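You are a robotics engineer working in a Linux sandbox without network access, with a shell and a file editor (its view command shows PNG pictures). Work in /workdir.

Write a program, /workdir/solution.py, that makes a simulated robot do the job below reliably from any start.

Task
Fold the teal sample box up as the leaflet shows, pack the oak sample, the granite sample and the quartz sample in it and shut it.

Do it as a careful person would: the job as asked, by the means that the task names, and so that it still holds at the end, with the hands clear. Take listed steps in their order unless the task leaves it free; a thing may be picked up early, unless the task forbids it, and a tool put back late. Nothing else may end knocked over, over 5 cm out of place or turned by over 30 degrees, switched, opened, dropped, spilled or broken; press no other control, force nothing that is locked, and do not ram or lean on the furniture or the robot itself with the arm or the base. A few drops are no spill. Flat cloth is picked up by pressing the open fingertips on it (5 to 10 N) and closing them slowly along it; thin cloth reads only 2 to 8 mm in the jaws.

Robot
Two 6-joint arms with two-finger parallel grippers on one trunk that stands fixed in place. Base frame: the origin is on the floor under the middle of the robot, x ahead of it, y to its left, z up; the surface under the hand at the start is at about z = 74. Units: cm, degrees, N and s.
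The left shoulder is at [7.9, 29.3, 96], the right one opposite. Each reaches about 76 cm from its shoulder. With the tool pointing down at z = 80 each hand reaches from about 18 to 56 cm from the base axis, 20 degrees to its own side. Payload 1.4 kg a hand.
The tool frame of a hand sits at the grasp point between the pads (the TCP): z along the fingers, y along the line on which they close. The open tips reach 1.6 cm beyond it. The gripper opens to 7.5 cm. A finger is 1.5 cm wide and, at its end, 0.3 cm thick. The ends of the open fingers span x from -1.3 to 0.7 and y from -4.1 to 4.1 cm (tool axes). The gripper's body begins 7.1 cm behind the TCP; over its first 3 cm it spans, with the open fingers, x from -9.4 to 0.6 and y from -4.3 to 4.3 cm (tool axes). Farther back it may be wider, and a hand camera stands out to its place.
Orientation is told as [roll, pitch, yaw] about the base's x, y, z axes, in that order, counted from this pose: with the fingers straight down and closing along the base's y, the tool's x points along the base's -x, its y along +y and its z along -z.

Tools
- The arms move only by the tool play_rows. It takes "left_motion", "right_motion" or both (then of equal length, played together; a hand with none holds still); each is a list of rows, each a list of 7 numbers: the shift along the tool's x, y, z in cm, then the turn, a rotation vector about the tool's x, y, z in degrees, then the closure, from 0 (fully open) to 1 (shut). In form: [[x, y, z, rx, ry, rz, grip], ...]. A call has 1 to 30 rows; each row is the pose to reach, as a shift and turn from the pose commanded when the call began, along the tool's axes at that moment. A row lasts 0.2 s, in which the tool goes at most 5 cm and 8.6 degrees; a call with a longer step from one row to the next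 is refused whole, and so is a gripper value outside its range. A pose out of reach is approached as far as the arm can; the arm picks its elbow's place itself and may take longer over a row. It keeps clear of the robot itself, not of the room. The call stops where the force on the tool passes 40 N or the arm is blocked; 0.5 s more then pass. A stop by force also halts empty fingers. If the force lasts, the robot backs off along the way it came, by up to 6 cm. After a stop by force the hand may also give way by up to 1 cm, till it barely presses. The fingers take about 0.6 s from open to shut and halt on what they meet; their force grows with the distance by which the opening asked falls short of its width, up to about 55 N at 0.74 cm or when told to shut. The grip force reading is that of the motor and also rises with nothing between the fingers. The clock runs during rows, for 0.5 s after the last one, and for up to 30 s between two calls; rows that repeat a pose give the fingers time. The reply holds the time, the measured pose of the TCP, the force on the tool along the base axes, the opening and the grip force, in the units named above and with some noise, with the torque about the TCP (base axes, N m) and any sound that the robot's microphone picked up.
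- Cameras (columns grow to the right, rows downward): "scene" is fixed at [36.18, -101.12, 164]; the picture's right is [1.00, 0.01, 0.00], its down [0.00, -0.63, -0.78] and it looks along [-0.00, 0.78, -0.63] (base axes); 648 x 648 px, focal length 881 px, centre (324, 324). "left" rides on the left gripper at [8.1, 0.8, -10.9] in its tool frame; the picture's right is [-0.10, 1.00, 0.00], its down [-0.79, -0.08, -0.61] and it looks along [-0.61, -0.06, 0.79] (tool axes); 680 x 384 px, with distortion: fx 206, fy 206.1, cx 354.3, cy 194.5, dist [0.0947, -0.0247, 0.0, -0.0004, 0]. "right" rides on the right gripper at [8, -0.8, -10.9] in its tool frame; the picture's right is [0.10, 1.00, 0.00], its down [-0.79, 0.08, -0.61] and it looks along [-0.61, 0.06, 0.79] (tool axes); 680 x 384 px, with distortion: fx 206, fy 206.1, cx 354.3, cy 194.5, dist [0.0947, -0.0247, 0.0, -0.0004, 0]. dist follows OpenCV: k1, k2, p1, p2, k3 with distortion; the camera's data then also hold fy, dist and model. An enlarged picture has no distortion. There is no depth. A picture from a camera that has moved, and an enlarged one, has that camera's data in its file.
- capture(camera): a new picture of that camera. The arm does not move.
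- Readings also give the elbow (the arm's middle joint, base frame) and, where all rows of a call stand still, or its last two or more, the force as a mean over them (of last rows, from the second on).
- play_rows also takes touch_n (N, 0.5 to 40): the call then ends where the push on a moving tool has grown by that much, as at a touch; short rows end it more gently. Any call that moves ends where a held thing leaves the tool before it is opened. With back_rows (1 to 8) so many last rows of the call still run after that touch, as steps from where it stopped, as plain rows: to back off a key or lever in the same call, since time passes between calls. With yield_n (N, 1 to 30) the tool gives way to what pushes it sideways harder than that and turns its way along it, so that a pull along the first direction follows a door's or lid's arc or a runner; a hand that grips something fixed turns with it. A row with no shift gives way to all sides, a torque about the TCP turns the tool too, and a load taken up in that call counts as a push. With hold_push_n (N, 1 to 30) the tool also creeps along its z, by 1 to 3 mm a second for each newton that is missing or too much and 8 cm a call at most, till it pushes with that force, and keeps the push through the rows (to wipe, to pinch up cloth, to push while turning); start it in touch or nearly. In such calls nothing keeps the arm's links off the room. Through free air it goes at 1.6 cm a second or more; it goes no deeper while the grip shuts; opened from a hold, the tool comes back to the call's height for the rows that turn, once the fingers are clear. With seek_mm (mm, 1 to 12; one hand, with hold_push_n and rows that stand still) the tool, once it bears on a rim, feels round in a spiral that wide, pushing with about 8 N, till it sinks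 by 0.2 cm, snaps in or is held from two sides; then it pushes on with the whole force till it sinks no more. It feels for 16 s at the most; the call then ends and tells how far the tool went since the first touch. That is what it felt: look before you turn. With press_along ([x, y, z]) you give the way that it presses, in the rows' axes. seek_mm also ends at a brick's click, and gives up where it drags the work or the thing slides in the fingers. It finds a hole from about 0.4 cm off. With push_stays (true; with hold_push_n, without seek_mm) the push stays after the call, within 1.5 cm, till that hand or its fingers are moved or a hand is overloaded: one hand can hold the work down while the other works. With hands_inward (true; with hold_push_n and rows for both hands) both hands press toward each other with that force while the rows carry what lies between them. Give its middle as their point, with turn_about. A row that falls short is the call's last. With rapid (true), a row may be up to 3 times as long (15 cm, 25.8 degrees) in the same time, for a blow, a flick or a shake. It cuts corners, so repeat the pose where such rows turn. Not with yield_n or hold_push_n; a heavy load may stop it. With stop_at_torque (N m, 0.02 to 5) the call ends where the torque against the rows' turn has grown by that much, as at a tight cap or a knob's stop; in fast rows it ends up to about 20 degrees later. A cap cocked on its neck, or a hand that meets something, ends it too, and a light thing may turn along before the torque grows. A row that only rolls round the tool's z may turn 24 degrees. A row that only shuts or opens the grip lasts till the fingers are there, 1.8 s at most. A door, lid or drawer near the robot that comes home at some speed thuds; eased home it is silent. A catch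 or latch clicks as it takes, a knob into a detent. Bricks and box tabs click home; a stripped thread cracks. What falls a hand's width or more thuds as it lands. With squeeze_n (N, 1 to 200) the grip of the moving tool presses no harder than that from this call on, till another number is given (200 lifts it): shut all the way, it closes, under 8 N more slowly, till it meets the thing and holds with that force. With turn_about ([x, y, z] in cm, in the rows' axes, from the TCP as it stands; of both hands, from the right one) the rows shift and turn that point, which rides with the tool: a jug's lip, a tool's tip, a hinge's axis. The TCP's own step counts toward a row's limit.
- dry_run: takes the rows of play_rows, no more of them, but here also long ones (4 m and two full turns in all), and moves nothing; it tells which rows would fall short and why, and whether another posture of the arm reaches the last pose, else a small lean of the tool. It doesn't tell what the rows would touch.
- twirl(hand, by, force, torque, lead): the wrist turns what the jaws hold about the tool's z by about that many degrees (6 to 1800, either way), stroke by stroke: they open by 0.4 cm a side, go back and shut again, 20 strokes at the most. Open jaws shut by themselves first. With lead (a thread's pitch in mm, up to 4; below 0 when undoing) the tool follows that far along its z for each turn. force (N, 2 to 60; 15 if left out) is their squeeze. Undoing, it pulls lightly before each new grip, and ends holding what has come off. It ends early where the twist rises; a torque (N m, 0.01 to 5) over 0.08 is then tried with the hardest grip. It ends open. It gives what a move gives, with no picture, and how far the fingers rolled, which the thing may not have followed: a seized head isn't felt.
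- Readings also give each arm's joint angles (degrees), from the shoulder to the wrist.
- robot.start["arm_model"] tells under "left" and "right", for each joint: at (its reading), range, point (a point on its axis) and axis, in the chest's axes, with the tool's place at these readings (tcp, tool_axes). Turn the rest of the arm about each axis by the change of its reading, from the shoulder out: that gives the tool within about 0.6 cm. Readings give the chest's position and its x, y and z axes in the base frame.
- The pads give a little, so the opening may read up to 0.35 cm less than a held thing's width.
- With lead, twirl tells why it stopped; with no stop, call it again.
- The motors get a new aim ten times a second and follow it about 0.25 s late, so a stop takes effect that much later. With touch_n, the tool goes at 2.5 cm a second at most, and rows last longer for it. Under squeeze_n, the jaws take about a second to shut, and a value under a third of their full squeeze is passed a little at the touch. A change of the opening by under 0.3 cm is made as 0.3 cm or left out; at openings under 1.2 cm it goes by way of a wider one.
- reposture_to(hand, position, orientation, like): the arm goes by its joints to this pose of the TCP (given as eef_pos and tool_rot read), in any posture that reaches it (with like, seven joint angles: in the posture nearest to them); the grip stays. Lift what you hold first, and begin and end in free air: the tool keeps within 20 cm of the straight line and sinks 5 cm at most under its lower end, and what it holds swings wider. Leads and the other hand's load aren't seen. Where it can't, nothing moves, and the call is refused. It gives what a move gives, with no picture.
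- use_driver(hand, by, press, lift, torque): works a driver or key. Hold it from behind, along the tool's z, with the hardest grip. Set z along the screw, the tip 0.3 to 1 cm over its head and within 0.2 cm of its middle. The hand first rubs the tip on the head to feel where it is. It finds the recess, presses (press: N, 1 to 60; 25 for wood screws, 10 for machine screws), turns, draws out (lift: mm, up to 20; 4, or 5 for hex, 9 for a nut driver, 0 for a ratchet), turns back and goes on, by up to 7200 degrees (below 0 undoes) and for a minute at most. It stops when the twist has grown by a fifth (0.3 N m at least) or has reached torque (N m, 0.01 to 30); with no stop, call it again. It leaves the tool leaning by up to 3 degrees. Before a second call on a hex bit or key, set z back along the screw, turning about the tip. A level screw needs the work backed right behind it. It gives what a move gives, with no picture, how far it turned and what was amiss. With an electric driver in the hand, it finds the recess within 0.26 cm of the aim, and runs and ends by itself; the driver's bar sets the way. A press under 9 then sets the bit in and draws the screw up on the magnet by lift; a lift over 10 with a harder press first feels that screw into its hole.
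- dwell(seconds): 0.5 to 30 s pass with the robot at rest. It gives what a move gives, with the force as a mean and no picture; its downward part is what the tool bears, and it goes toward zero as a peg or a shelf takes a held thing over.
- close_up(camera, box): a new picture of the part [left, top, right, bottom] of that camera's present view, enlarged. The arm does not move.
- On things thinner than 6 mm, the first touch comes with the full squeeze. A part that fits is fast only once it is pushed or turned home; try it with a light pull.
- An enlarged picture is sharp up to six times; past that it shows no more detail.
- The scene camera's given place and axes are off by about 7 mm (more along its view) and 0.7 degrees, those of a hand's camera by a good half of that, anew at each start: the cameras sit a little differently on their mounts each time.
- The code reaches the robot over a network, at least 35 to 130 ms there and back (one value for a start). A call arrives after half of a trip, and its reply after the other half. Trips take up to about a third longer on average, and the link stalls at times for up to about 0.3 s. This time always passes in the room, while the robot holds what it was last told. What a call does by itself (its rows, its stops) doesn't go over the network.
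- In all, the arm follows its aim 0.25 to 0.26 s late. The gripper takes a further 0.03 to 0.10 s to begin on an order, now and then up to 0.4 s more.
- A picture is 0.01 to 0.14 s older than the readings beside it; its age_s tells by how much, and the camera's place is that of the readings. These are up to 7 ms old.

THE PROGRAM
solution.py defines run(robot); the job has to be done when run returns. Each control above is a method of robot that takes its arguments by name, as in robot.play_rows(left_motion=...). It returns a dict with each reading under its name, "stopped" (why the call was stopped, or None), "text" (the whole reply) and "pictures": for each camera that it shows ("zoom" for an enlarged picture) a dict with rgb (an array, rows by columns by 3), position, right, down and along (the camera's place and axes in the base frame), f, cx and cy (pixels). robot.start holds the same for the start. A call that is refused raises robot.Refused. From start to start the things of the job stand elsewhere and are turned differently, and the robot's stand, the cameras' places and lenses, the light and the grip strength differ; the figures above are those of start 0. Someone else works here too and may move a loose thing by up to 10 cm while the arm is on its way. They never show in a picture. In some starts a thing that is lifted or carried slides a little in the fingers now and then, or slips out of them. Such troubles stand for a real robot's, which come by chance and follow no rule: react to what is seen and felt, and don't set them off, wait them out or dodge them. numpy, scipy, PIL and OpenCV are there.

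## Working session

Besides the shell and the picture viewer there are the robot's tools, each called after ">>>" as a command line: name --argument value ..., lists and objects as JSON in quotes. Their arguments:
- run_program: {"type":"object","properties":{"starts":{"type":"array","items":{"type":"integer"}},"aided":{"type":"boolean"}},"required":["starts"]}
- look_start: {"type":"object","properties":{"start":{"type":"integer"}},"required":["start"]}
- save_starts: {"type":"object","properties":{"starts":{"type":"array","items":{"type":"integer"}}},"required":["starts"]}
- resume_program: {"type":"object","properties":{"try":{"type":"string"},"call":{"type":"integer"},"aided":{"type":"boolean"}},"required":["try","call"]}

Start 0 reads:
clock: 0.0
left_eef_pos: [36.05, 16.75, 95.29]
left_tool_rot: [0.0, -1.1, -0.3]
left_wrist_force: [-1.4, -0.3, -0.7]
left_ft_torque: [0.01, -0.03, -0.01]
left_gripper_width: 7.51
left_grasp_force: 0.0
left_joint angles: [21.2, 20.6, 0.0, 86.1, 72.3, 90.4, 21.0]
left_elbow: [16.49, 25.89, 120.69]
right_eef_pos: [28.93, -16.52, 98.34]
right_tool_rot: [0.5, 0.2, 0.0]
right_wrist_force: [-0.9, -0.8, 0.4]
right_ft_torque: [0.0, -0.01, -0.01]
right_gripper_width: 7.51
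right_grasp_force: 0.1
right_joint angles: [26.0, 7.1, 0.0, 96.3, 76.6, 89.5, 26.0]
right_elbow: [10.7, -27.7, 122.19]
chest position: [0.0, 0.0, 96.01]
chest axes: [[1.0, -0.0002, 0.0], [0.0002, 1.0, 0.0], [0.0, 0.0, 1.0]]
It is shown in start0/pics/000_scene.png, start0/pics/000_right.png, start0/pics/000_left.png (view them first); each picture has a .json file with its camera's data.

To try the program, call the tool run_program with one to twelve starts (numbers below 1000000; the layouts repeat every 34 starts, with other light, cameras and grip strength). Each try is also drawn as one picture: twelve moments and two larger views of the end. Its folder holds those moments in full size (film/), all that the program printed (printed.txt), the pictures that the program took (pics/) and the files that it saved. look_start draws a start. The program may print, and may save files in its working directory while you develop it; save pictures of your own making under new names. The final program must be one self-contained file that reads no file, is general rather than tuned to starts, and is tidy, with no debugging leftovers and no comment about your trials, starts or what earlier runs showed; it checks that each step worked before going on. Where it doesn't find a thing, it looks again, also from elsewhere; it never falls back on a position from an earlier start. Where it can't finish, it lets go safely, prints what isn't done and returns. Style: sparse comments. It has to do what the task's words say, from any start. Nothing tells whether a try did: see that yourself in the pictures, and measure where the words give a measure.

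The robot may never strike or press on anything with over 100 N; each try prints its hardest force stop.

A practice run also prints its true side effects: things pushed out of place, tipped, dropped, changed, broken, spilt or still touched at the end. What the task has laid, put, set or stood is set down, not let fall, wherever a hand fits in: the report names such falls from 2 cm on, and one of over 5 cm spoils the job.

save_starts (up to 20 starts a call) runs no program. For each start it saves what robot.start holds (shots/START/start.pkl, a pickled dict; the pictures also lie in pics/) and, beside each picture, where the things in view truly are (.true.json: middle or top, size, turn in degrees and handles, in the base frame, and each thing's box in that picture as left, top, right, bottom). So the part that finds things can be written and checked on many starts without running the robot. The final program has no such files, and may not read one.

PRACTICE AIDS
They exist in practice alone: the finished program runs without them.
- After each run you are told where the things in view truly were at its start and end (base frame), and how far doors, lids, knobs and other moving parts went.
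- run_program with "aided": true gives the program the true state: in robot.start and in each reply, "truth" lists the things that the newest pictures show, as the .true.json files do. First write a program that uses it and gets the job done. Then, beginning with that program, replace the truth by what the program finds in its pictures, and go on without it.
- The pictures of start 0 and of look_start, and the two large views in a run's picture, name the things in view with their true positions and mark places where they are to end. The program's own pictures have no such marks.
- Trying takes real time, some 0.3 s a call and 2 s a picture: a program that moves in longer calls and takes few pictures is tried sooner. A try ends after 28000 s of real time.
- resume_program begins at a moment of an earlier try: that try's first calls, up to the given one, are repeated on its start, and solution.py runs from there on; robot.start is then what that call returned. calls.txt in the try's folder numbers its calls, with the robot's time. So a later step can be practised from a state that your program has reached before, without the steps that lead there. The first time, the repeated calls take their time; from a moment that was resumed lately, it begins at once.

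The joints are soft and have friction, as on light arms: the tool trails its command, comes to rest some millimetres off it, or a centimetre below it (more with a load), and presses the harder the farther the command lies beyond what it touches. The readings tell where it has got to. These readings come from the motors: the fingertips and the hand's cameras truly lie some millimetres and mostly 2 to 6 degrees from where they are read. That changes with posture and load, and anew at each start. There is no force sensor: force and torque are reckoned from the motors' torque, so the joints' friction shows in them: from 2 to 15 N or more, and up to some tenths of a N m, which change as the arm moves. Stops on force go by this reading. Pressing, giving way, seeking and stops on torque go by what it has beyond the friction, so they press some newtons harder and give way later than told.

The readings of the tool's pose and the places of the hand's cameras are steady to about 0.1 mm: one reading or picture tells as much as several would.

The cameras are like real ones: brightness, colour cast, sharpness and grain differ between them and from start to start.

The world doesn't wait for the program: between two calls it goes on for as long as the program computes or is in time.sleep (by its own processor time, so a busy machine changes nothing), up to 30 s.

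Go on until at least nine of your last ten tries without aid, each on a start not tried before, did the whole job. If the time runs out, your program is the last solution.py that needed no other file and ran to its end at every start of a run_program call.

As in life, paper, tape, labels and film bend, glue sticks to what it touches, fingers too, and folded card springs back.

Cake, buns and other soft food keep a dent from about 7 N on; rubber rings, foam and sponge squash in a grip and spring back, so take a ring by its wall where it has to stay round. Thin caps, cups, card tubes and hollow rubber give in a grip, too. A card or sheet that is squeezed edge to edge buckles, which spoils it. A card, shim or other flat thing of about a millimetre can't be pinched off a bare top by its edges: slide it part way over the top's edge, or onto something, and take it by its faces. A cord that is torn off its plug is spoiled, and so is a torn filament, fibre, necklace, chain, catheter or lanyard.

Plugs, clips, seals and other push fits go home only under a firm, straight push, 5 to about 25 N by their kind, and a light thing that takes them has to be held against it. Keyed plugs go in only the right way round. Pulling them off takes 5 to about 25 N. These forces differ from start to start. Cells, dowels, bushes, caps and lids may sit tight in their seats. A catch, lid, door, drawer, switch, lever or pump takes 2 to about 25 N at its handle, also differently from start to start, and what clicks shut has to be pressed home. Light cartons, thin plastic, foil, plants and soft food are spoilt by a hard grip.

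```bash
cd /workdir; ls -laR . | head -50; for f in start0/pics/*.json; do echo $f; cat $f; echo; done; nproc; free -g; python3 -V; python3 -c "import cv2, scipy, numpy; print(cv2.__version__, scipy.__version__, numpy.__version__)"
```

```text
.:
total 16
drwxr-xr-x  4 agent agent 4096 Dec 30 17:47 .
drwxr-xr-x 22 root  root  4096 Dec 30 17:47 ..
drwxr-xr-x  2 agent agent 4096 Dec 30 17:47 pics
drwxr-xr-x  3 agent agent 4096 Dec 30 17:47 start0

./pics:
total 8
drwxr-xr-x 2 agent agent 4096 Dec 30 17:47 .
drwxr-xr-x 4 agent agent 4096 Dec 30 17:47 ..

./start0:
total 12
drwxr-xr-x 3 agent agent 4096 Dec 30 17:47 .
drwxr-xr-x 4 agent agent 4096 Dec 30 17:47 ..
drwxr-xr-x 2 agent agent 4096 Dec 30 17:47 pics

./start0/pics:
total 1380
drwxr-xr-x 2 agent agent   4096 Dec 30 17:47 .
drwxr-xr-x 3 agent agent   4096 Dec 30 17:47 ..
-rw-r--r-- 1 agent agent    270 Jan  1  1970 000_left.json
-rw-r--r-- 1 agent agent 431263 Jan  1  1970 000_left.png
-rw-r--r-- 1 agent agent    272 Jan  1  1970 000_right.json
-rw-r--r-- 1 agent agent 340403 Jan  1  1970 000_right.png
-rw-r--r-- 1 agent agent    189 Jan  1  1970 000_scene.json
-rw-r--r-- 1 agent agent 613457 Jan  1  1970 000_scene.png
start0/pics/000_left.json
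{"position": [27.7, 17.62, 106.07], "right": [0.1012, 0.9949, 0.0012], "down": [0.7759, -0.0796, 0.6258], "along": [0.6227, -0.0624, -0.78], "f": 206.0, "cx": 354.3, "cy": 194.5, "fy": 206.1, "dist": [0.0947, -0.0247, 0.0, -0.0004, 0], "model": "radial", "age_s": 0.082}
start0/pics/000_right.json
{"position": [20.96, -17.35, 109.2], "right": [-0.0987, 0.9951, 0.0082], "down": [0.7892, 0.0732, 0.6098], "along": [0.6062, 0.0667, -0.7926], "f": 206.0, "cx": 354.3, "cy": 194.5, "fy": 206.1, "dist": [0.0947, -0.0247, 0.0, -0.0004, 0], "model": "radial", "age_s": 0.085}
start0/pics/000_scene.json
{"position": [36.18, -101.12, 164.0], "right": [1.0, 0.005, 0.0], "down": [0.0032, -0.6319, -0.775], "along": [-0.0039, 0.775, -0.6319], "f": 880.9, "cx": 324.0, "cy": 324.0, "age_s": 0.09}
2
               total        used        free      shared  buff/cache   available
Mem:               3           0           3           0           0           3
Swap:              0           0           0
Python 3.13.15
4.12.0 1.16.1 2.3.5
```

View /workdir/start0/pics/000_scene.png

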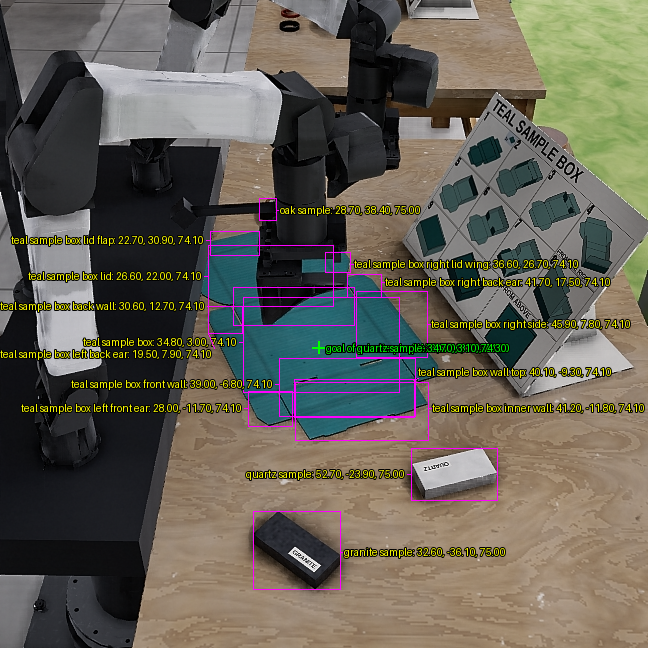

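View /workdir/start0/pics/000_right.png

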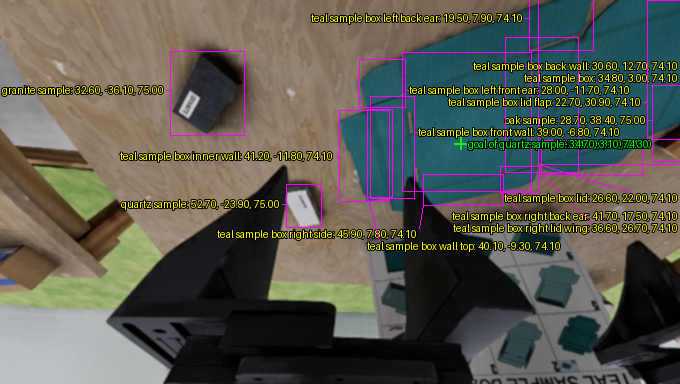

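View /workdir/start0/pics/000_left.png

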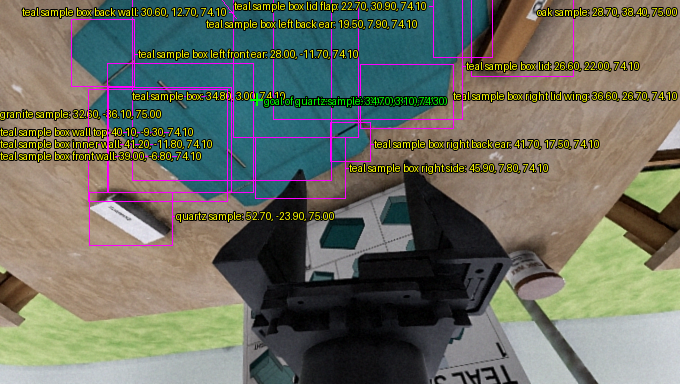

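>>> save_starts --starts '[0,1,2,3,4,5,6,7,8,9,10,11,12,13,14,15,16,17,18,19]'

```text
shots/0: start.pkl, pics/000_scene.true.json, pics/000_right.true.json, pics/000_left.true.json
shots/1: start.pkl, pics/000_scene.true.json, pics/000_right.true.json, pics/000_left.true.json
shots/2: start.pkl, pics/000_scene.true.json, pics/000_right.true.json, pics/000_left.true.json
shots/3: start.pkl, pics/000_scene.true.json, pics/000_right.true.json, pics/000_left.true.json
shots/4: start.pkl, pics/000_scene.true.json, pics/000_right.true.json, pics/000_left.true.json
shots/5: start.pkl, pics/000_scene.true.json, pics/000_right.true.json, pics/000_left.true.json
shots/6: start.pkl, pics/000_scene.true.json, pics/000_right.true.json, pics/000_left.true.json
shots/7: start.pkl, pics/000_scene.true.json, pics/000_right.true.json, pics/000_left.true.json
shots/8: start.pkl, pics/000_scene.true.json, pics/000_right.true.json, pics/000_left.true.json
shots/9: start.pkl, pics/000_scene.true.json, pics/000_right.true.json, pics/000_left.true.json
shots/10: start.pkl, pics/000_scene.true.json, pics/000_right.true.json, pics/000_left.true.json
shots/11: start.pkl, pics/000_scene.true.json, pics/000_right.true.json, pics/000_left.true.json
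shots/12: start.pkl, pics/000_scene.true.json, pics/000_right.true.json, pics/000_left.true.json
shots/13: start.pkl, pics/000_scene.true.json, pics/000_right.true.json, pics/000_left.true.json
shots/14: start.pkl, pics/000_scene.true.json, pics/000_right.true.json, pics/000_left.true.json
shots/15: start.pkl, pics/000_scene.true.json, pics/000_right.true.json, pics/000_left.true.json
shots/16: start.pkl, pics/000_scene.true.json, pics/000_right.true.json, pics/000_left.true.json
shots/17: start.pkl, pics/000_scene.true.json, pics/000_right.true.json, pics/000_left.true.json
shots/18: start.pkl, pics/000_scene.true.json, pics/000_right.true.json, pics/000_left.true.json
shots/19: start.pkl, pics/000_scene.true.json, pics/000_right.true.json, pics/000_left.true.json
```

>>> look_start --start 1

```text
clock: 0.0
left_eef_pos: [27.42, 1.34, 95.41]
left_tool_rot: [-0.2, -0.8, -0.3]
left_wrist_force: [-0.2, 1.2, 0.3]
left_ft_torque: [-0.01, -0.07, -0.03]
left_gripper_width: 7.49
left_grasp_force: 0.1
left_joint angles: [48.2, 24.8, 0.0, 80.0, 74.5, 90.4, 47.9]
left_elbow: [14.7, 20.19, 120.01]
right_eef_pos: [25.07, -30.2, 100.09]
right_tool_rot: [0.4, -0.2, 0.6]
right_wrist_force: [0.2, 0.5, 0.9]
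right_ft_torque: [-0.01, 0.0, 0.01]
right_gripper_width: 7.49
right_grasp_force: 0.2
right_joint angles: [-0.7, -8.2, 0.0, 107.4, 80.6, 89.6, -1.3]
right_elbow: [4.2, -29.98, 122.08]
chest position: [-0.0, -0.01, 96.01]
chest axes: [[1.0, 0.0, 0.0], [0.0, 1.0, 0.0], [0.0, 0.0, 1.0]]
pictures: runs/002_start1/pics/000_scene.png, runs/002_start1/pics/000_right.png, runs/002_start1/pics/000_left.png
```

```bash
cd /workdir; ls -R shots/0; cat shots/0/pics/000_scene.true.json; echo; python3 -c "
import pickle
d=pickle.load(open('shots/0/start.pkl','rb'))
for k,v in d.items():
    if k=='pictures':
        for c,p in v.items(): print(c,{a:(b if a!='rgb' else b.shape) for a,b in p.items()})
    else: print(k,':',v)
"
```

```text
shots/0:
pics
start.pkl

shots/0/pics:
000_left.json
000_left.png
000_left.true.json
000_right.json
000_right.png
000_right.true.json
000_scene.json
000_scene.png
000_scene.true.json
{"time_s": 0.0, "things": [{"name": "teal sample box", "centre": [34.8, 3.0, 74.1], "size": [19.3, 16.3, 0.3], "yaw": 23.0, "tilt": 0, "foot_top_z": [74.0, 74.3], "box": [243, 297, 399, 392]}, {"name": "oak sample", "centre": [28.7, 38.4, 75.0], "size": [10.0, 4.6, 2.0], "yaw": 162.0, "tilt": 0, "foot_top_z": [74.0, 76.0], "box": [259, 198, 276, 220]}, {"name": "teal sample box inside", "top": [34.7, 3.1, 74.3], "size": [16.6, 12.6], "yaw": 23.0}, {"name": "granite sample", "centre": [32.6, -36.1, 75.0], "size": [10.0, 4.6, 2.0], "yaw": -40.0, "tilt": 0, "foot_top_z": [74.0, 76.0], "box": [253, 511, 340, 589]}, {"name": "quartz sample", "centre": [52.7, -23.9, 75.0], "size": [10.0, 4.6, 2.0], "yaw": -162.0, "tilt": 0, "foot_top_z": [74.0, 76.0], "box": [411, 448, 497, 500]}, {"name": "teal sample box right back ear", "centre": [41.7, 17.5, 74.1], "handles": [[40.5, 19.2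, 74.1]], "moves": "turns", "axis": [0.92, 0.4, 0.0], "pivot": [42.9, 15.0, 74.1], "now": 0.0, "shut_open": [90.0, 0.0], "box": [347, 274, 381, 297]}, {"name": "teal sample box back wall", "centre": [30.6, 12.7, 74.1], "moves": "turns", "axis": [0.92, 0.4, 0.0], "pivot": [31.6, 10.5, 74.1], "now": -0.0, "shut_open": [90.0, 0.0], "box": [233, 287, 354, 325]}, {"name": "teal sample box right lid wing", "centre": [36.6, 26.7, 74.1], "handles": [[37.5, 28.3, 74.1]], "moves": "turns", "axis": [0.4, -0.92, 0.0], "pivot": [35.0, 25.7, 74.1], "now": 0.0, "shut_open": [90.0, 0.0], "box": [325, 252, 350, 272]}, {"name": "teal sample box lid", "centre": [26.6, 22.0, 74.1], "moves": "turns", "axis": [0.92, 0.4, 0.0], "pivot": [29.6, 15.0, 74.1], "now": 0.0, "shut_open": [90.0, 0.0], "box": [208, 245, 333, 306]}, {"name": "teal sample box left front ear", "centre": [28.0, -11.7, 74.1], "handles": [[29.8, -13.4, 74.1]], "moves": "turns", "axis": [-0.92, -0.4, 0.0], "pivot": [26.7, -9.0, 74.1], "now": -0.0, "shut_open": [90.0, 0.0], "box": [248, 391, 292, 426]}, {"name": "teal sample box right side", "centre": [45.9, 7.8, 74.1], "moves": "turns", "axis": [0.4, -0.92, 0.0], "pivot": [43.7, 6.8, 74.1], "now": 0.0, "shut_open": [90.0, 0.0], "box": [356, 291, 427, 357]}, {"name": "teal sample box inner wall", "centre": [41.2, -11.8, 74.1], "handles": [[41.9, -13.3, 74.1]], "moves": "turns", "axis": [-0.92, -0.4, 0.0], "pivot": [40.3, -9.6, 74.1], "now": -0.0, "shut_open": [90.0, 0.0], "box": [295, 382, 428, 440]}, {"name": "teal sample box wall top", "centre": [40.1, -9.3, 74.1], "moves": "turns", "axis": [-0.92, -0.4, 0.0], "pivot": [40.0, -9.0, 74.1], "now": -0.0, "shut_open": [90.0, 0.0], "box": [294, 379, 414, 417]}, {"name": "teal sample box front wall", "centre": [39.0, -6.8, 74.1],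 "moves": "turns", "axis": [-0.92, -0.4, 0.0], "pivot": [38.1, -4.5, 74.1], "now": -0.0, "shut_open": [90.0, 0.0], "box": [279, 358, 415, 416]}, {"name": "teal sample box lid flap", "centre": [22.7, 30.9, 74.1], "handles": [[22.2, 32.0, 74.1]], "moves": "turns", "axis": [0.92, 0.4, 0.0], "pivot": [23.5, 29.0, 74.1], "now": 0.0, "shut_open": [90.0, 0.0], "box": [210, 231, 259, 255]}, {"name": "teal sample box left back ear", "centre": [19.5, 7.9, 74.1], "handles": [[19.6, 10.2, 74.1]], "moves": "turns", "axis": [0.92, 0.4, 0.0], "pivot": [20.5, 5.3, 74.1], "now": 0.0, "shut_open": [90.0, 0.0], "box": [208, 306, 242, 333]}]}
stopped : None
text : clock: 0.0
left_eef_pos: [36.05, 16.75, 95.29]
left_tool_rot: [0.0, -1.1, -0.3]
left_wrist_force: [-1.4, -0.3, -0.7]
left_ft_torque: [0.01, -0.03, -0.01]
left_gripper_width: 7.51
left_grasp_force: 0.0
left_joint angles: [21.2, 20.6, 0.0, 86.1, 72.3, 90.4, 21.0]
left_elbow: [16.49, 25.89, 120.69]
right_eef_pos: [28.93, -16.52, 98.34]
right_tool_rot: [0.5, 0.2, 0.0]
right_wrist_force: [-0.9, -0.8, 0.4]
right_ft_torque: [0.0, -0.01, -0.01]
right_gripper_width: 7.51
right_grasp_force: 0.1
right_joint angles: [26.0, 7.1, 0.0, 96.3, 76.6, 89.5, 26.0]
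right_elbow: [10.7, -27.7, 122.19]
chest position: [0.0, 0.0, 96.01]
chest axes: [[1.0, -0.0002, 0.0], [0.0002, 1.0, 0.0], [0.0, 0.0, 1.0]]
clock : 0.0
left_eef_pos : [36.05, 16.75, 95.29]
left_tool_rot : [0.0, -1.1, -0.3]
left_wrist_force : [-1.4, -0.3, -0.7]
left_ft_torque : [0.01, -0.03, -0.01]
left_gripper_width : 7.51
left_grasp_force : 0.0
left_joint angles : [21.2, 20.6, 0.0, 86.1, 72.3, 90.4, 21.0]
left_elbow : [16.49, 25.89, 120.69]
right_eef_pos : [28.93, -16.52, 98.34]
right_tool_rot : [0.5, 0.2, 0.0]
right_wrist_force : [-0.9, -0.8, 0.4]
right_ft_torque : [0.0, -0.01, -0.01]
right_gripper_width : 7.51
right_grasp_force : 0.1
right_joint angles : [26.0, 7.1, 0.0, 96.3, 76.6, 89.5, 26.0]
right_elbow : [10.7, -27.7, 122.19]
chest position : [0.0, 0.0, 96.01]
chest axes : [[1.0, -0.0002, 0.0], [0.0002, 1.0, 0.0], [0.0, 0.0, 1.0]]
scene {'position': array([  36.18, -101.12,  164.  ]), 'right': array([1.   , 0.005, 0.   ]), 'down': array([ 0.0032, -0.6319, -0.775 ]), 'along': array([-0.0039,  0.775 , -0.6319]), 'f': 880.9, 'cx': 324.0, 'cy': 324.0, 'age_s': 0.09, 'rgb': (648, 648, 3)}
right {'position': array([ 20.96, -17.35, 109.2 ]), 'right': array([-0.0987,  0.9951,  0.0082]), 'down': array([0.7892, 0.0732, 0.6098]), 'along': array([ 0.6062,  0.0667, -0.7926]), 'f': 206.0, 'cx': 354.3, 'cy': 194.5, 'fy': 206.1, 'dist': array([ 0.0947, -0.0247,  0.    , -0.0004,  0.    ]), 'model': 'radial', 'age_s': 0.085, 'rgb': (384, 680, 3)}
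left {'position': array([ 27.7 ,  17.62, 106.07]), 'right': array([0.1012, 0.9949, 0.0012]), 'down': array([ 0.7759, -0.0796,  0.6258]), 'along': array([ 0.6227, -0.0624, -0.78  ]), 'f': 206.0, 'cx': 354.3, 'cy': 194.5, 'fy': 206.1, 'dist': array([ 0.0947, -0.0247,  0.    , -0.0004,  0.    ]), 'model': 'radial', 'age_s': 0.082, 'rgb': (384, 680, 3)}
arm_model : {'left': {'at': [21.24, 20.65, 0.0, 86.09, 72.28, 90.37, 20.98], 'range': [[-148.0, 173.0], [-88.0, 118.0], [0.0, 0.0], [2.0, 175.0], [-88.0, 88.0], [2.0, 178.0], [-118.0, 118.0]], 'point': [[6.0, 30.0, -4.09], [7.86, 29.27, 0.0], [7.86, 29.27, 0.0], [16.54, 25.9, 24.7], [40.02, 16.77, 23.39], [43.82, 15.3, 16.06], [40.2, 16.73, 12.47]], 'axis': [[0.0, 0.0, -1.0], [0.3623, 0.9321, 0.0], [0.0, 0.0, 0.0], [0.3623, 0.9321, 0.0], [0.3623, 0.9321, 0.0], [0.9319, -0.3623, 0.0171], [-0.0183, 0.0002, 0.9998]], 'slides': [False, False, False, False, False, False, False], 'tcp': [36.04, 16.75, -0.71], 'tool_axes': [[-0.9998, 0.0045, -0.0183], [0.0045, 1.0, -0.0001], [0.0183, -0.0002, -0.9998]]}, 'right': {'at': [26.0, 7.06, 0.0, 96.33, 76.56, 89.49, 25.99], 'range': [[-148.0, 173.0], [-88.0, 118.0], [0.0, 0.0], [2.0, 175.0], [-88.0, 88.0], [2.0, 178.0], [-118.0, 118.0]], 'point': [[6.0, -30.0, -4.09], [7.8, -29.12, 0.0], [7.8, -29.12, 0.0], [10.71, -27.7, 26.2], [33.38, -16.64, 26.37], [36.94, -14.91, 18.97], [33.38, -16.61, 15.44]], 'axis': [[0.0, 0.0, 1.0], [-0.4384, 0.8988, 0.0], [0.0, 0.0, 0.0], [-0.4384, 0.8988, 0.0], [-0.4384, 0.8988, 0.0], [-0.8988, -0.4384, -0.001], [-0.003, 0.0084, -1.0]], 'slides': [False, False, False, False, False, False, False], 'tcp': [28.94, -16.5, 2.35], 'tool_axes': [[-1.0, -0.0002, 0.003], [-0.0002, 1.0, 0.0084], [-0.003, 0.0084, -1.0]]}}
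```

>>> save_starts --starts '[20,21,22,23,24,25,26,27,28,29,30,31,32,33]'

```text
shots/20: start.pkl, pics/000_scene.true.json, pics/000_right.true.json, pics/000_left.true.json
shots/21: start.pkl, pics/000_scene.true.json, pics/000_right.true.json, pics/000_left.true.json
shots/22: start.pkl, pics/000_scene.true.json, pics/000_right.true.json, pics/000_left.true.json
shots/23: start.pkl, pics/000_scene.true.json, pics/000_right.true.json, pics/000_left.true.json
shots/24: start.pkl, pics/000_scene.true.json, pics/000_right.true.json, pics/000_left.true.json
shots/25: start.pkl, pics/000_scene.true.json, pics/000_right.true.json, pics/000_left.true.json
shots/26: start.pkl, pics/000_scene.true.json, pics/000_right.true.json, pics/000_left.true.json
shots/27: start.pkl, pics/000_scene.true.json, pics/000_right.true.json, pics/000_left.true.json
shots/28: start.pkl, pics/000_scene.true.json, pics/000_right.true.json, pics/000_left.true.json
shots/29: start.pkl, pics/000_scene.true.json, pics/000_right.true.json, pics/000_left.true.json
shots/30: start.pkl, pics/000_scene.true.json, pics/000_right.true.json, pics/000_left.true.json
shots/31: start.pkl, pics/000_scene.true.json, pics/000_right.true.json, pics/000_left.true.json
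shots/32: start.pkl, pics/000_scene.true.json, pics/000_right.true.json, pics/000_left.true.json
shots/33: start.pkl, pics/000_scene.true.json, pics/000_right.true.json, pics/000_left.true.json
```

```bash
cd /workdir; mkdir -p tools scratch; cat > tools/summ.py <<'E'
import json,pickle,numpy as np
for s in range(34):
    T={}
    for c in ['scene','left','right']:
        for t in json.load(open(f'shots/{s}/pics/000_{c}.true.json'))['things']:
            T[t['name']]=t
    b=T['teal sample box']
    d=pickle.load(open(f'shots/{s}/start.pkl','rb'))
    print(s,'box',b['centre'],b['size'],b['yaw'],'| in',T.get('teal sample box inside',{}).get('size'),'|',[(n.split()[0],t['centre'],t['size'],t['yaw']) for n,t in T.items() if 'teal' not in n], 'cam',d['scene']['position'].round(0),round(d['scene']['f']), d['left_eef_pos'],d['right_eef_pos'])
E
python3 tools/summ.py
python3 - <<'E'
import pickle,numpy as np
from PIL import Image
ims=[pickle.load(open(f'/workdir/shots/{s}/start.pkl','rb'))['scene']['rgb'] for s in range(34)]
for k in range(0,34,9):
    sub=ims[k:k+9]
    W=Image.new('RGB',(648*3,648*3))
    for i,im in enumerate(sub): W.paste(Image.fromarray(im),(648*(i%3),648*(i//3)))
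    W.save(f'/workdir/scratch/m{k//9}.png')
E
```

```text
Traceback (most recent call last):
  File "/workdir/tools/summ.py", line 9, in <module>
    print(s,'box',b['centre'],b['size'],b['yaw'],'| in',T.get('teal sample box inside',{}).get('size'),'|',[(n.split()[0],t['centre'],t['size'],t['yaw']) for n,t in T.items() if 'teal' not in n], 'cam',d['scene']['position'].round(0),round(d['scene']['f']), d['left_eef_pos'],d['right_eef_pos'])
                                                                                                                                                                                                          ~^^^^^^^^^
KeyError: 'scene'
Traceback (most recent call last):
  File "<stdin>", line 3, in <module>
KeyError: 'scene'
```

View /workdir/scratch/m0.png

```text
The path /workdir/scratch/m0.png does not exist. Please provide a valid path.
```

```bash
cd /workdir; python3 -c "
import pickle
d=pickle.load(open('shots/0/start.pkl','rb'));print(list(d))"; sed -i "s/d\['scene'\]/d['pictures']['scene']/g" tools/summ.py; python3 tools/summ.py
python3 - <<'E'
import pickle,numpy as np
from PIL import Image
ims=[pickle.load(open(f'/workdir/shots/{s}/start.pkl','rb'))['pictures']['scene']['rgb'] for s in range(34)]
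for k in range(0,34,9):
    sub=ims[k:k+9]
    W=Image.new('RGB',(648*3,648*3))
    for i,im in enumerate(sub): W.paste(Image.fromarray(im),(648*(i%3),648*(i//3)))
    W.save(f'/workdir/scratch/m{k//9}.png')
E
```

```text
['stopped', 'text', 'clock', 'left_eef_pos', 'left_tool_rot', 'left_wrist_force', 'left_ft_torque', 'left_gripper_width', 'left_grasp_force', 'left_joint angles', 'left_elbow', 'right_eef_pos', 'right_tool_rot', 'right_wrist_force', 'right_ft_torque', 'right_gripper_width', 'right_grasp_force', 'right_joint angles', 'right_elbow', 'chest position', 'chest axes', 'pictures', 'arm_model']
0 box [34.8, 3.0, 74.1] [19.3, 16.3, 0.3] 23.0 | in [16.6, 12.6] | [('oak', [28.7, 38.4, 75.0], [10.0, 4.6, 2.0], 162.0), ('granite', [32.6, -36.1, 75.0], [10.0, 4.6, 2.0], -40.0), ('quartz', [52.7, -23.9, 75.0], [10.0, 4.6, 2.0], -162.0)] cam [  36. -101.  164.] 881 [36.05, 16.75, 95.29] [28.93, -16.52, 98.34]
1 box [42.2, -12.4, 74.1] [19.3, 16.3, 0.3] -3.0 | in [16.6, 12.6] | [('oak', [39.4, 25.2, 75.0], [10.0, 4.6, 2.0], -3.0), ('granite', [36.8, -53.4, 75.0], [10.0, 4.6, 2.0], -172.0), ('quartz', [55.3, -40.5, 75.0], [10.0, 4.6, 2.0], 8.0)] cam [  -1. -133.  211.] 890 [27.42, 1.34, 95.41] [25.07, -30.2, 100.09]
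2 box [38.0, 2.9, 74.1] [19.3, 16.3, 0.3] 4.0 | in [16.6, 12.6] | [('oak', [39.7, 46.0, 75.0], [10.0, 4.6, 2.0], 92.0), ('granite', [36.8, -26.3, 75.0], [10.0, 4.6, 2.0], 143.0), ('quartz', [57.8, -21.0, 75.0], [10.0, 4.6, 2.0], -96.0)] cam [  1.  77. 139.] 852 [30.98, 12.88, 100.1] [30.1, -14.35, 99.41]
3 box [49.7, -4.2, 74.1] [19.3, 16.3, 0.3] 133.0 | in [16.6, 12.6] | [('oak', [54.8, 38.9, 75.0], [10.0, 4.6, 2.0], 132.0), ('granite', [45.7, -36.6, 75.0], [10.0, 4.6, 2.0], -163.0), ('quartz', [61.7, -31.1, 75.0], [10.0, 4.6, 2.0], 11.0)] cam [ 25.  76. 141.] 672 [32.3, 9.45, 95.31] [29.6, -55.84, 95.34]
4 box [48.4, -12.3, 74.1] [19.3, 16.3, 0.3] 34.0 | in [16.6, 12.6] | [('oak', [55.4, 32.4, 75.0], [10.0, 4.6, 2.0], 36.0), ('granite', [33.1, -32.4, 75.0], [10.0, 4.6, 2.0], -8.0), ('quartz', [35.2, -47.4, 75.0], [10.0, 4.6, 2.0], 74.0)] cam [ 13. -73. 153.] 611 [27.43, 1.1, 95.42] [28.48, -27.17, 101.22]
5 box [36.0, 3.3, 74.1] [19.3, 16.3, 0.3] 34.0 | in [16.6, 12.6] | [('oak', [51.1, 39.6, 75.0], [10.0, 4.6, 2.0], -116.0), ('granite', [28.7, -29.3, 75.0], [10.0, 4.6, 2.0], -96.0), ('quartz', [19.8, -26.9, 75.0], [10.0, 4.6, 2.0], 119.0)] cam [ 22. -66. 156.] 552 [30.3, 13.9, 98.19] [30.93, -12.39, 95.15]
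6 box [46.3, 7.2, 74.1] [19.3, 16.3, 0.3] 150.0 | in [16.6, 12.6] | [('oak', [53.1, 34.3, 75.0], [10.0, 4.6, 2.0], -52.0), ('granite', [56.0, -32.0, 75.0], [10.0, 4.6, 2.0], -168.0), ('quartz', [44.4, -48.7, 75.0], [10.0, 4.6, 2.0], 25.0)] cam [ 22.  53. 159.] 644 [31.37, 11.18, 97.6] [33.14, -21.39, 99.84]
7 box [47.2, 0.7, 74.1] [19.3, 16.3, 0.3] -18.0 | in [16.6, 12.6] | [('oak', [56.5, 40.4, 75.0], [10.0, 4.6, 2.0], -35.0), ('granite', [37.6, -31.6, 75.0], [10.0, 4.6, 2.0], 99.0), ('quartz', [53.9, -32.9, 75.0], [10.0, 4.6, 2.0], -89.0)] cam [ 27.  72. 147.] 643 [32.3, 9.31, 95.28] [30.98, -54.6, 95.33]
8 box [39.7, -6.2, 74.1] [19.3, 16.3, 0.3] 19.0 | in [16.6, 12.6] | [('oak', [42.5, 39.8, 75.0], [10.0, 4.6, 2.0], 29.0), ('granite', [29.1, -35.7, 75.0], [10.0, 4.6, 2.0], -39.0), ('quartz', [47.7, -37.5, 75.0], [10.0, 4.6, 2.0], -124.0)] cam [ 21. 109. 158.] 890 [27.28, 2.79, 95.3] [35.21, -22.25, 95.13]
9 box [42.9, 0.2, 74.1] [19.3, 16.3, 0.3] -9.0 | in [16.6, 12.6] | [('oak', [58.1, 39.3, 75.0], [10.0, 4.6, 2.0], -45.0), ('granite', [32.7, -28.3, 75.0], [10.0, 4.6, 2.0], 98.0), ('quartz', [56.2, -25.7, 75.0], [10.0, 4.6, 2.0], 171.0)] cam [ 22.  69. 147.] 706 [31.9, 10.37, 95.24] [25.53, -9.82, 101.34]
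10 box [50.1, 4.7, 74.1] [19.3, 16.3, 0.3] 176.0 | in [16.6, 12.6] | [('oak', [66.2, 42.7, 75.0], [10.0, 4.6, 2.0], 101.0), ('granite', [37.7, -41.6, 75.0], [10.0, 4.6, 2.0], -104.0), ('quartz', [61.4, -46.9, 75.0], [10.0, 4.6, 2.0], -101.0)] cam [ 27. -56. 171.] 567 [31.13, 11.78, 95.3] [29.39, -15.85, 97.24]
11 box [45.3, 16.1, 74.1] [19.3, 16.3, 0.3] -174.0 | in [16.6, 12.6] | [('oak', [32.9, 43.7, 75.0], [10.0, 4.6, 2.0], -72.0), ('granite', [41.8, -29.2, 75.0], [10.0, 4.6, 2.0], 147.0), ('quartz', [53.2, -27.2, 75.0], [10.0, 4.6, 2.0], -108.0)] cam [  6.  81. 138.] 759 [33.28, 21.18, 98.78] [32.07, -8.8, 95.3]
12 box [39.9, -2.2, 74.1] [19.3, 16.3, 0.3] 18.0 | in [16.6, 12.6] | [('oak', [51.5, 46.5, 75.0], [10.0, 4.6, 2.0], 150.0), ('granite', [34.1, -27.1, 75.0], [10.0, 4.6, 2.0], 104.0), ('quartz', [49.4, -31.0, 75.0], [10.0, 4.6, 2.0], 142.0)] cam [ 36.  66. 163.] 622 [32.09, 9.64, 95.17] [36.21, -23.23, 95.16]
13 box [39.0, -11.9, 74.1] [19.3, 16.3, 0.3] 25.0 | in [16.6, 12.6] | [('oak', [40.9, 43.6, 75.0], [10.0, 4.6, 2.0], 87.0), ('granite', [32.7, -35.4, 75.0], [10.0, 4.6, 2.0], 109.0), ('quartz', [44.0, -39.0, 75.0], [10.0, 4.6, 2.0], 43.0)] cam [ 26. -75. 144.] 634 [27.4, 1.31, 95.28] [32.14, -30.51, 95.17]
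14 box [39.2, -9.9, 74.1] [19.3, 16.3, 0.3] 37.0 | in [16.6, 12.6] | [('oak', [44.4, 34.4, 75.0], [10.0, 4.6, 2.0], -52.0), ('granite', [27.1, -37.8, 75.0], [10.0, 4.6, 2.0], 59.0), ('quartz', [46.0, -37.7, 75.0], [10.0, 4.6, 2.0], -18.0)] cam [ 21. 104. 154.] 890 [27.25, 3.06, 97.78] [31.89, -30.05, 98.72]
15 box [47.0, 0.3, 74.1] [19.3, 16.3, 0.3] -7.0 | in [16.6, 12.6] | [('oak', [48.0, 42.8, 75.0], [10.0, 4.6, 2.0], -56.0), ('granite', [40.5, -28.5, 75.0], [10.0, 4.6, 2.0], -171.0), ('quartz', [57.1, -25.8, 75.0], [10.0, 4.6, 2.0], -97.0)] cam [ 24.  87. 188.] 854 [30.8, 13.13, 100.05] [31.39, -11.12, 95.29]
16 box [32.9, -4.4, 74.1] [19.3, 16.3, 0.3] 28.0 | in [16.6, 12.6] | [('oak', [41.3, 51.5, 75.0], [10.0, 4.6, 2.0], -118.0), ('granite', [28.7, -37.5, 75.0], [10.0, 4.6, 2.0], 168.0), ('quartz', [51.9, -32.2, 75.0], [10.0, 4.6, 2.0], 145.0)] cam [  6. -19. 182.] 606 [26.01, 7.89, 101.89] [33.17, -21.25, 98.17]
17 box [30.0, -0.3, 74.1] [19.3, 16.3, 0.3] 167.0 | in [16.6, 12.6] | [('oak', [33.2, 30.7, 75.0], [10.0, 4.6, 2.0], -88.0), ('granite', [33.9, -54.9, 75.0], [10.0, 4.6, 2.0], 175.0), ('quartz', [54.7, -50.4, 75.0], [10.0, 4.6, 2.0], 96.0), ('sample', [58.6, -2.5, 87.3], [42.0, 19.3, 26.5], -99.0)] cam [  1. -16. 186.] 539 [30.48, 38.52, 95.19] [35.79, -31.64, 95.26]
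18 box [46.4, 4.6, 74.1] [19.3, 16.3, 0.3] -8.0 | in [16.6, 12.6] | [('oak', [68.5, 42.4, 75.0], [10.0, 4.6, 2.0], -97.0), ('granite', [42.6, -19.9, 75.0], [10.0, 4.6, 2.0], 170.0), ('quartz', [70.6, -18.6, 75.0], [10.0, 4.6, 2.0], 112.0)] cam [ 33.  80. 150.] 689 [28.57, 17.6, 101.92] [30.21, -13.91, 99.94]
19 box [50.7, 2.1, 74.1] [19.3, 16.3, 0.3] 162.0 | in [16.6, 12.6] | [('oak', [45.9, 46.1, 75.0], [10.0, 4.6, 2.0], 139.0), ('granite', [33.0, -31.9, 75.0], [10.0, 4.6, 2.0], 62.0), ('quartz', [49.4, -35.3, 75.0], [10.0, 4.6, 2.0], 166.0)] cam [ 16.  65. 157.] 663 [31.25, 11.59, 95.27] [35.42, -17.24, 95.3]
20 box [50.4, -12.8, 74.1] [19.3, 16.3, 0.3] -34.0 | in [16.6, 12.6] | [('oak', [46.7, 26.6, 75.0], [10.0, 4.6, 2.0], 48.0), ('granite', [49.9, -46.5, 75.0], [10.0, 4.6, 2.0], 25.0), ('quartz', [64.9, -45.1, 75.0], [10.0, 4.6, 2.0], 69.0)] cam [ 40.  45. 169.] 590 [27.01, 4.85, 95.25] [20.39, -51.99, 98.16]
21 box [43.5, -8.0, 74.1] [19.3, 16.3, 0.3] 24.0 | in [16.6, 12.6] | [('oak', [37.3, 40.2, 75.0], [10.0, 4.6, 2.0], -126.0), ('granite', [34.6, -34.2, 75.0], [10.0, 4.6, 2.0], -137.0), ('quartz', [52.7, -39.2, 75.0], [10.0, 4.6, 2.0], -148.0)] cam [ 36.  85. 146.] 643 [32.17, 8.58, 95.19] [33.66, -26.81, 100.23]
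22 box [38.4, -24.0, 74.1] [19.3, 16.3, 0.3] 30.0 | in [16.6, 12.6] | [('oak', [37.8, 37.8, 75.0], [10.0, 4.6, 2.0], -88.0), ('granite', [26.9, -52.1, 75.0], [10.0, 4.6, 2.0], -59.0), ('quartz', [50.0, -55.7, 75.0], [10.0, 4.6, 2.0], -60.0)] cam [  -0. -119.  162.] 890 [27.07, -3.2, 95.47] [30.3, -32.2, 95.24]
23 box [45.7, -8.3, 74.1] [19.3, 16.3, 0.3] -2.0 | in [16.6, 12.6] | [('oak', [53.2, 36.6, 75.0], [10.0, 4.6, 2.0], 139.0), ('granite', [41.7, -32.0, 75.0], [10.0, 4.6, 2.0], 4.0), ('quartz', [52.2, -43.9, 75.0], [10.0, 4.6, 2.0], 14.0)] cam [  7.  64. 148.] 742 [27.1, 4.12, 95.27] [22.14, -50.37, 101.76]
24 box [41.5, 0.4, 74.1] [19.3, 16.3, 0.3] -156.0 | in [16.6, 12.6] | [('oak', [52.5, 29.4, 75.0], [10.0, 4.6, 2.0], -62.0), ('granite', [27.5, -24.9, 75.0], [10.0, 4.6, 2.0], 69.0), ('quartz', [32.3, -49.3, 75.0], [10.0, 4.6, 2.0], 33.0)] cam [  -4. -109.  168.] 890 [28.64, 42.14, 98.12] [28.46, -17.07, 98.6]
25 box [43.9, -6.8, 74.1] [19.3, 16.3, 0.3] 176.0 | in [16.6, 12.6] | [('oak', [32.9, 24.1, 75.0], [10.0, 4.6, 2.0], -172.0), ('granite', [25.8, -47.2, 75.0], [10.0, 4.6, 2.0], 180.0), ('quartz', [39.5, -45.6, 75.0], [10.0, 4.6, 2.0], -164.0)] cam [-19.  36. 164.] 610 [31.11, 36.77, 95.17] [26.41, -34.06, 97.82]
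26 box [33.8, 8.7, 74.1] [19.3, 16.3, 0.3] -161.0 | in [16.6, 12.6] | [('oak', [32.2, 44.6, 75.0], [10.0, 4.6, 2.0], -156.0), ('granite', [25.8, -29.2, 75.0], [10.0, 4.6, 2.0], 36.0), ('quartz', [57.9, -36.2, 75.0], [10.0, 4.6, 2.0], -156.0)] cam [ -43. -159.  224.] 890 [31.24, 11.56, 95.35] [25.89, -8.26, 99.69]
27 box [49.2, -20.6, 74.1] [19.3, 16.3, 0.3] 21.0 | in [16.6, 12.6] | [('oak', [49.8, 27.8, 75.0], [10.0, 4.6, 2.0], -109.0), ('granite', [40.7, -44.2, 75.0], [10.0, 4.6, 2.0], -21.0), ('quartz', [56.4, -46.5, 75.0], [10.0, 4.6, 2.0], 145.0)] cam [ 28. -79. 145.] 644 [27.15, -2.1, 95.46] [27.92, -27.85, 98.91]
28 box [37.1, 21.5, 74.1] [19.3, 16.3, 0.3] 172.0 | in [16.6, 12.6] | [('oak', [38.3, 50.3, 75.0], [10.0, 4.6, 2.0], 178.0), ('granite', [43.2, -34.5, 75.0], [10.0, 4.6, 2.0], 154.0), ('quartz', [37.0, -16.1, 75.0], [10.0, 4.6, 2.0], 177.0)] cam [ -3.  70. 148.] 654 [31.12, 24.51, 102.5] [29.16, -41.66, 94.82]
29 box [46.1, -9.8, 74.1] [19.3, 16.3, 0.3] -14.0 | in [16.6, 12.6] | [('oak', [47.7, 45.4, 75.0], [10.0, 4.6, 2.0], 122.0), ('granite', [42.4, -41.3, 75.0], [10.0, 4.6, 2.0], 18.0), ('quartz', [56.4, -30.9, 75.0], [10.0, 4.6, 2.0], -170.0)] cam [ 27.  86. 140.] 658 [31.99, 9.43, 95.33] [22.94, -50.29, 97.95]
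30 box [50.4, 7.5, 74.1] [19.3, 16.3, 0.3] 14.0 | in [16.6, 12.6] | [('oak', [38.5, 47.4, 75.0], [10.0, 4.6, 2.0], -53.0), ('granite', [36.9, -26.4, 75.0], [10.0, 4.6, 2.0], -96.0), ('quartz', [66.6, -29.9, 75.0], [10.0, 4.6, 2.0], -113.0)] cam [ 48. -74. 143.] 682 [30.92, 12.52, 95.35] [31.7, -9.11, 95.27]
31 box [36.3, 2.2, 74.1] [19.3, 16.3, 0.3] -10.0 | in [16.6, 12.6] | [('oak', [37.4, 42.3, 75.0], [10.0, 4.6, 2.0], 37.0), ('granite', [28.0, -35.6, 75.0], [10.0, 4.6, 2.0], 117.0), ('quartz', [53.0, -28.5, 75.0], [10.0, 4.6, 2.0], -123.0)] cam [ 10.   9. 179.] 582 [31.27, 11.24, 98.19] [30.59, -13.07, 95.25]
32 box [46.3, 7.2, 74.1] [19.3, 16.3, 0.3] 176.0 | in [16.6, 12.6] | [('oak', [35.4, 28.4, 75.0], [10.0, 4.6, 2.0], 15.0), ('granite', [36.2, -40.9, 75.0], [10.0, 4.6, 2.0], -177.0), ('quartz', [52.0, -33.8, 75.0], [10.0, 4.6, 2.0], -48.0)] cam [ -4. 128. 186.] 890 [31.78, 9.8, 95.36] [28.16, -17.89, 101.06]
33 box [36.9, -10.0, 74.1] [19.3, 16.3, 0.3] -10.0 | in [16.6, 12.6] | [('oak', [47.9, 33.3, 75.0], [10.0, 4.6, 2.0], 55.0), ('granite', [48.9, -33.5, 75.0], [10.0, 4.6, 2.0], -146.0), ('quartz', [32.6, -38.5, 75.0], [10.0, 4.6, 2.0], -34.0)] cam [-47.  81. 212.] 890 [26.94, 3.72, 97.9] [29.47, -26.11, 101.77]
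```

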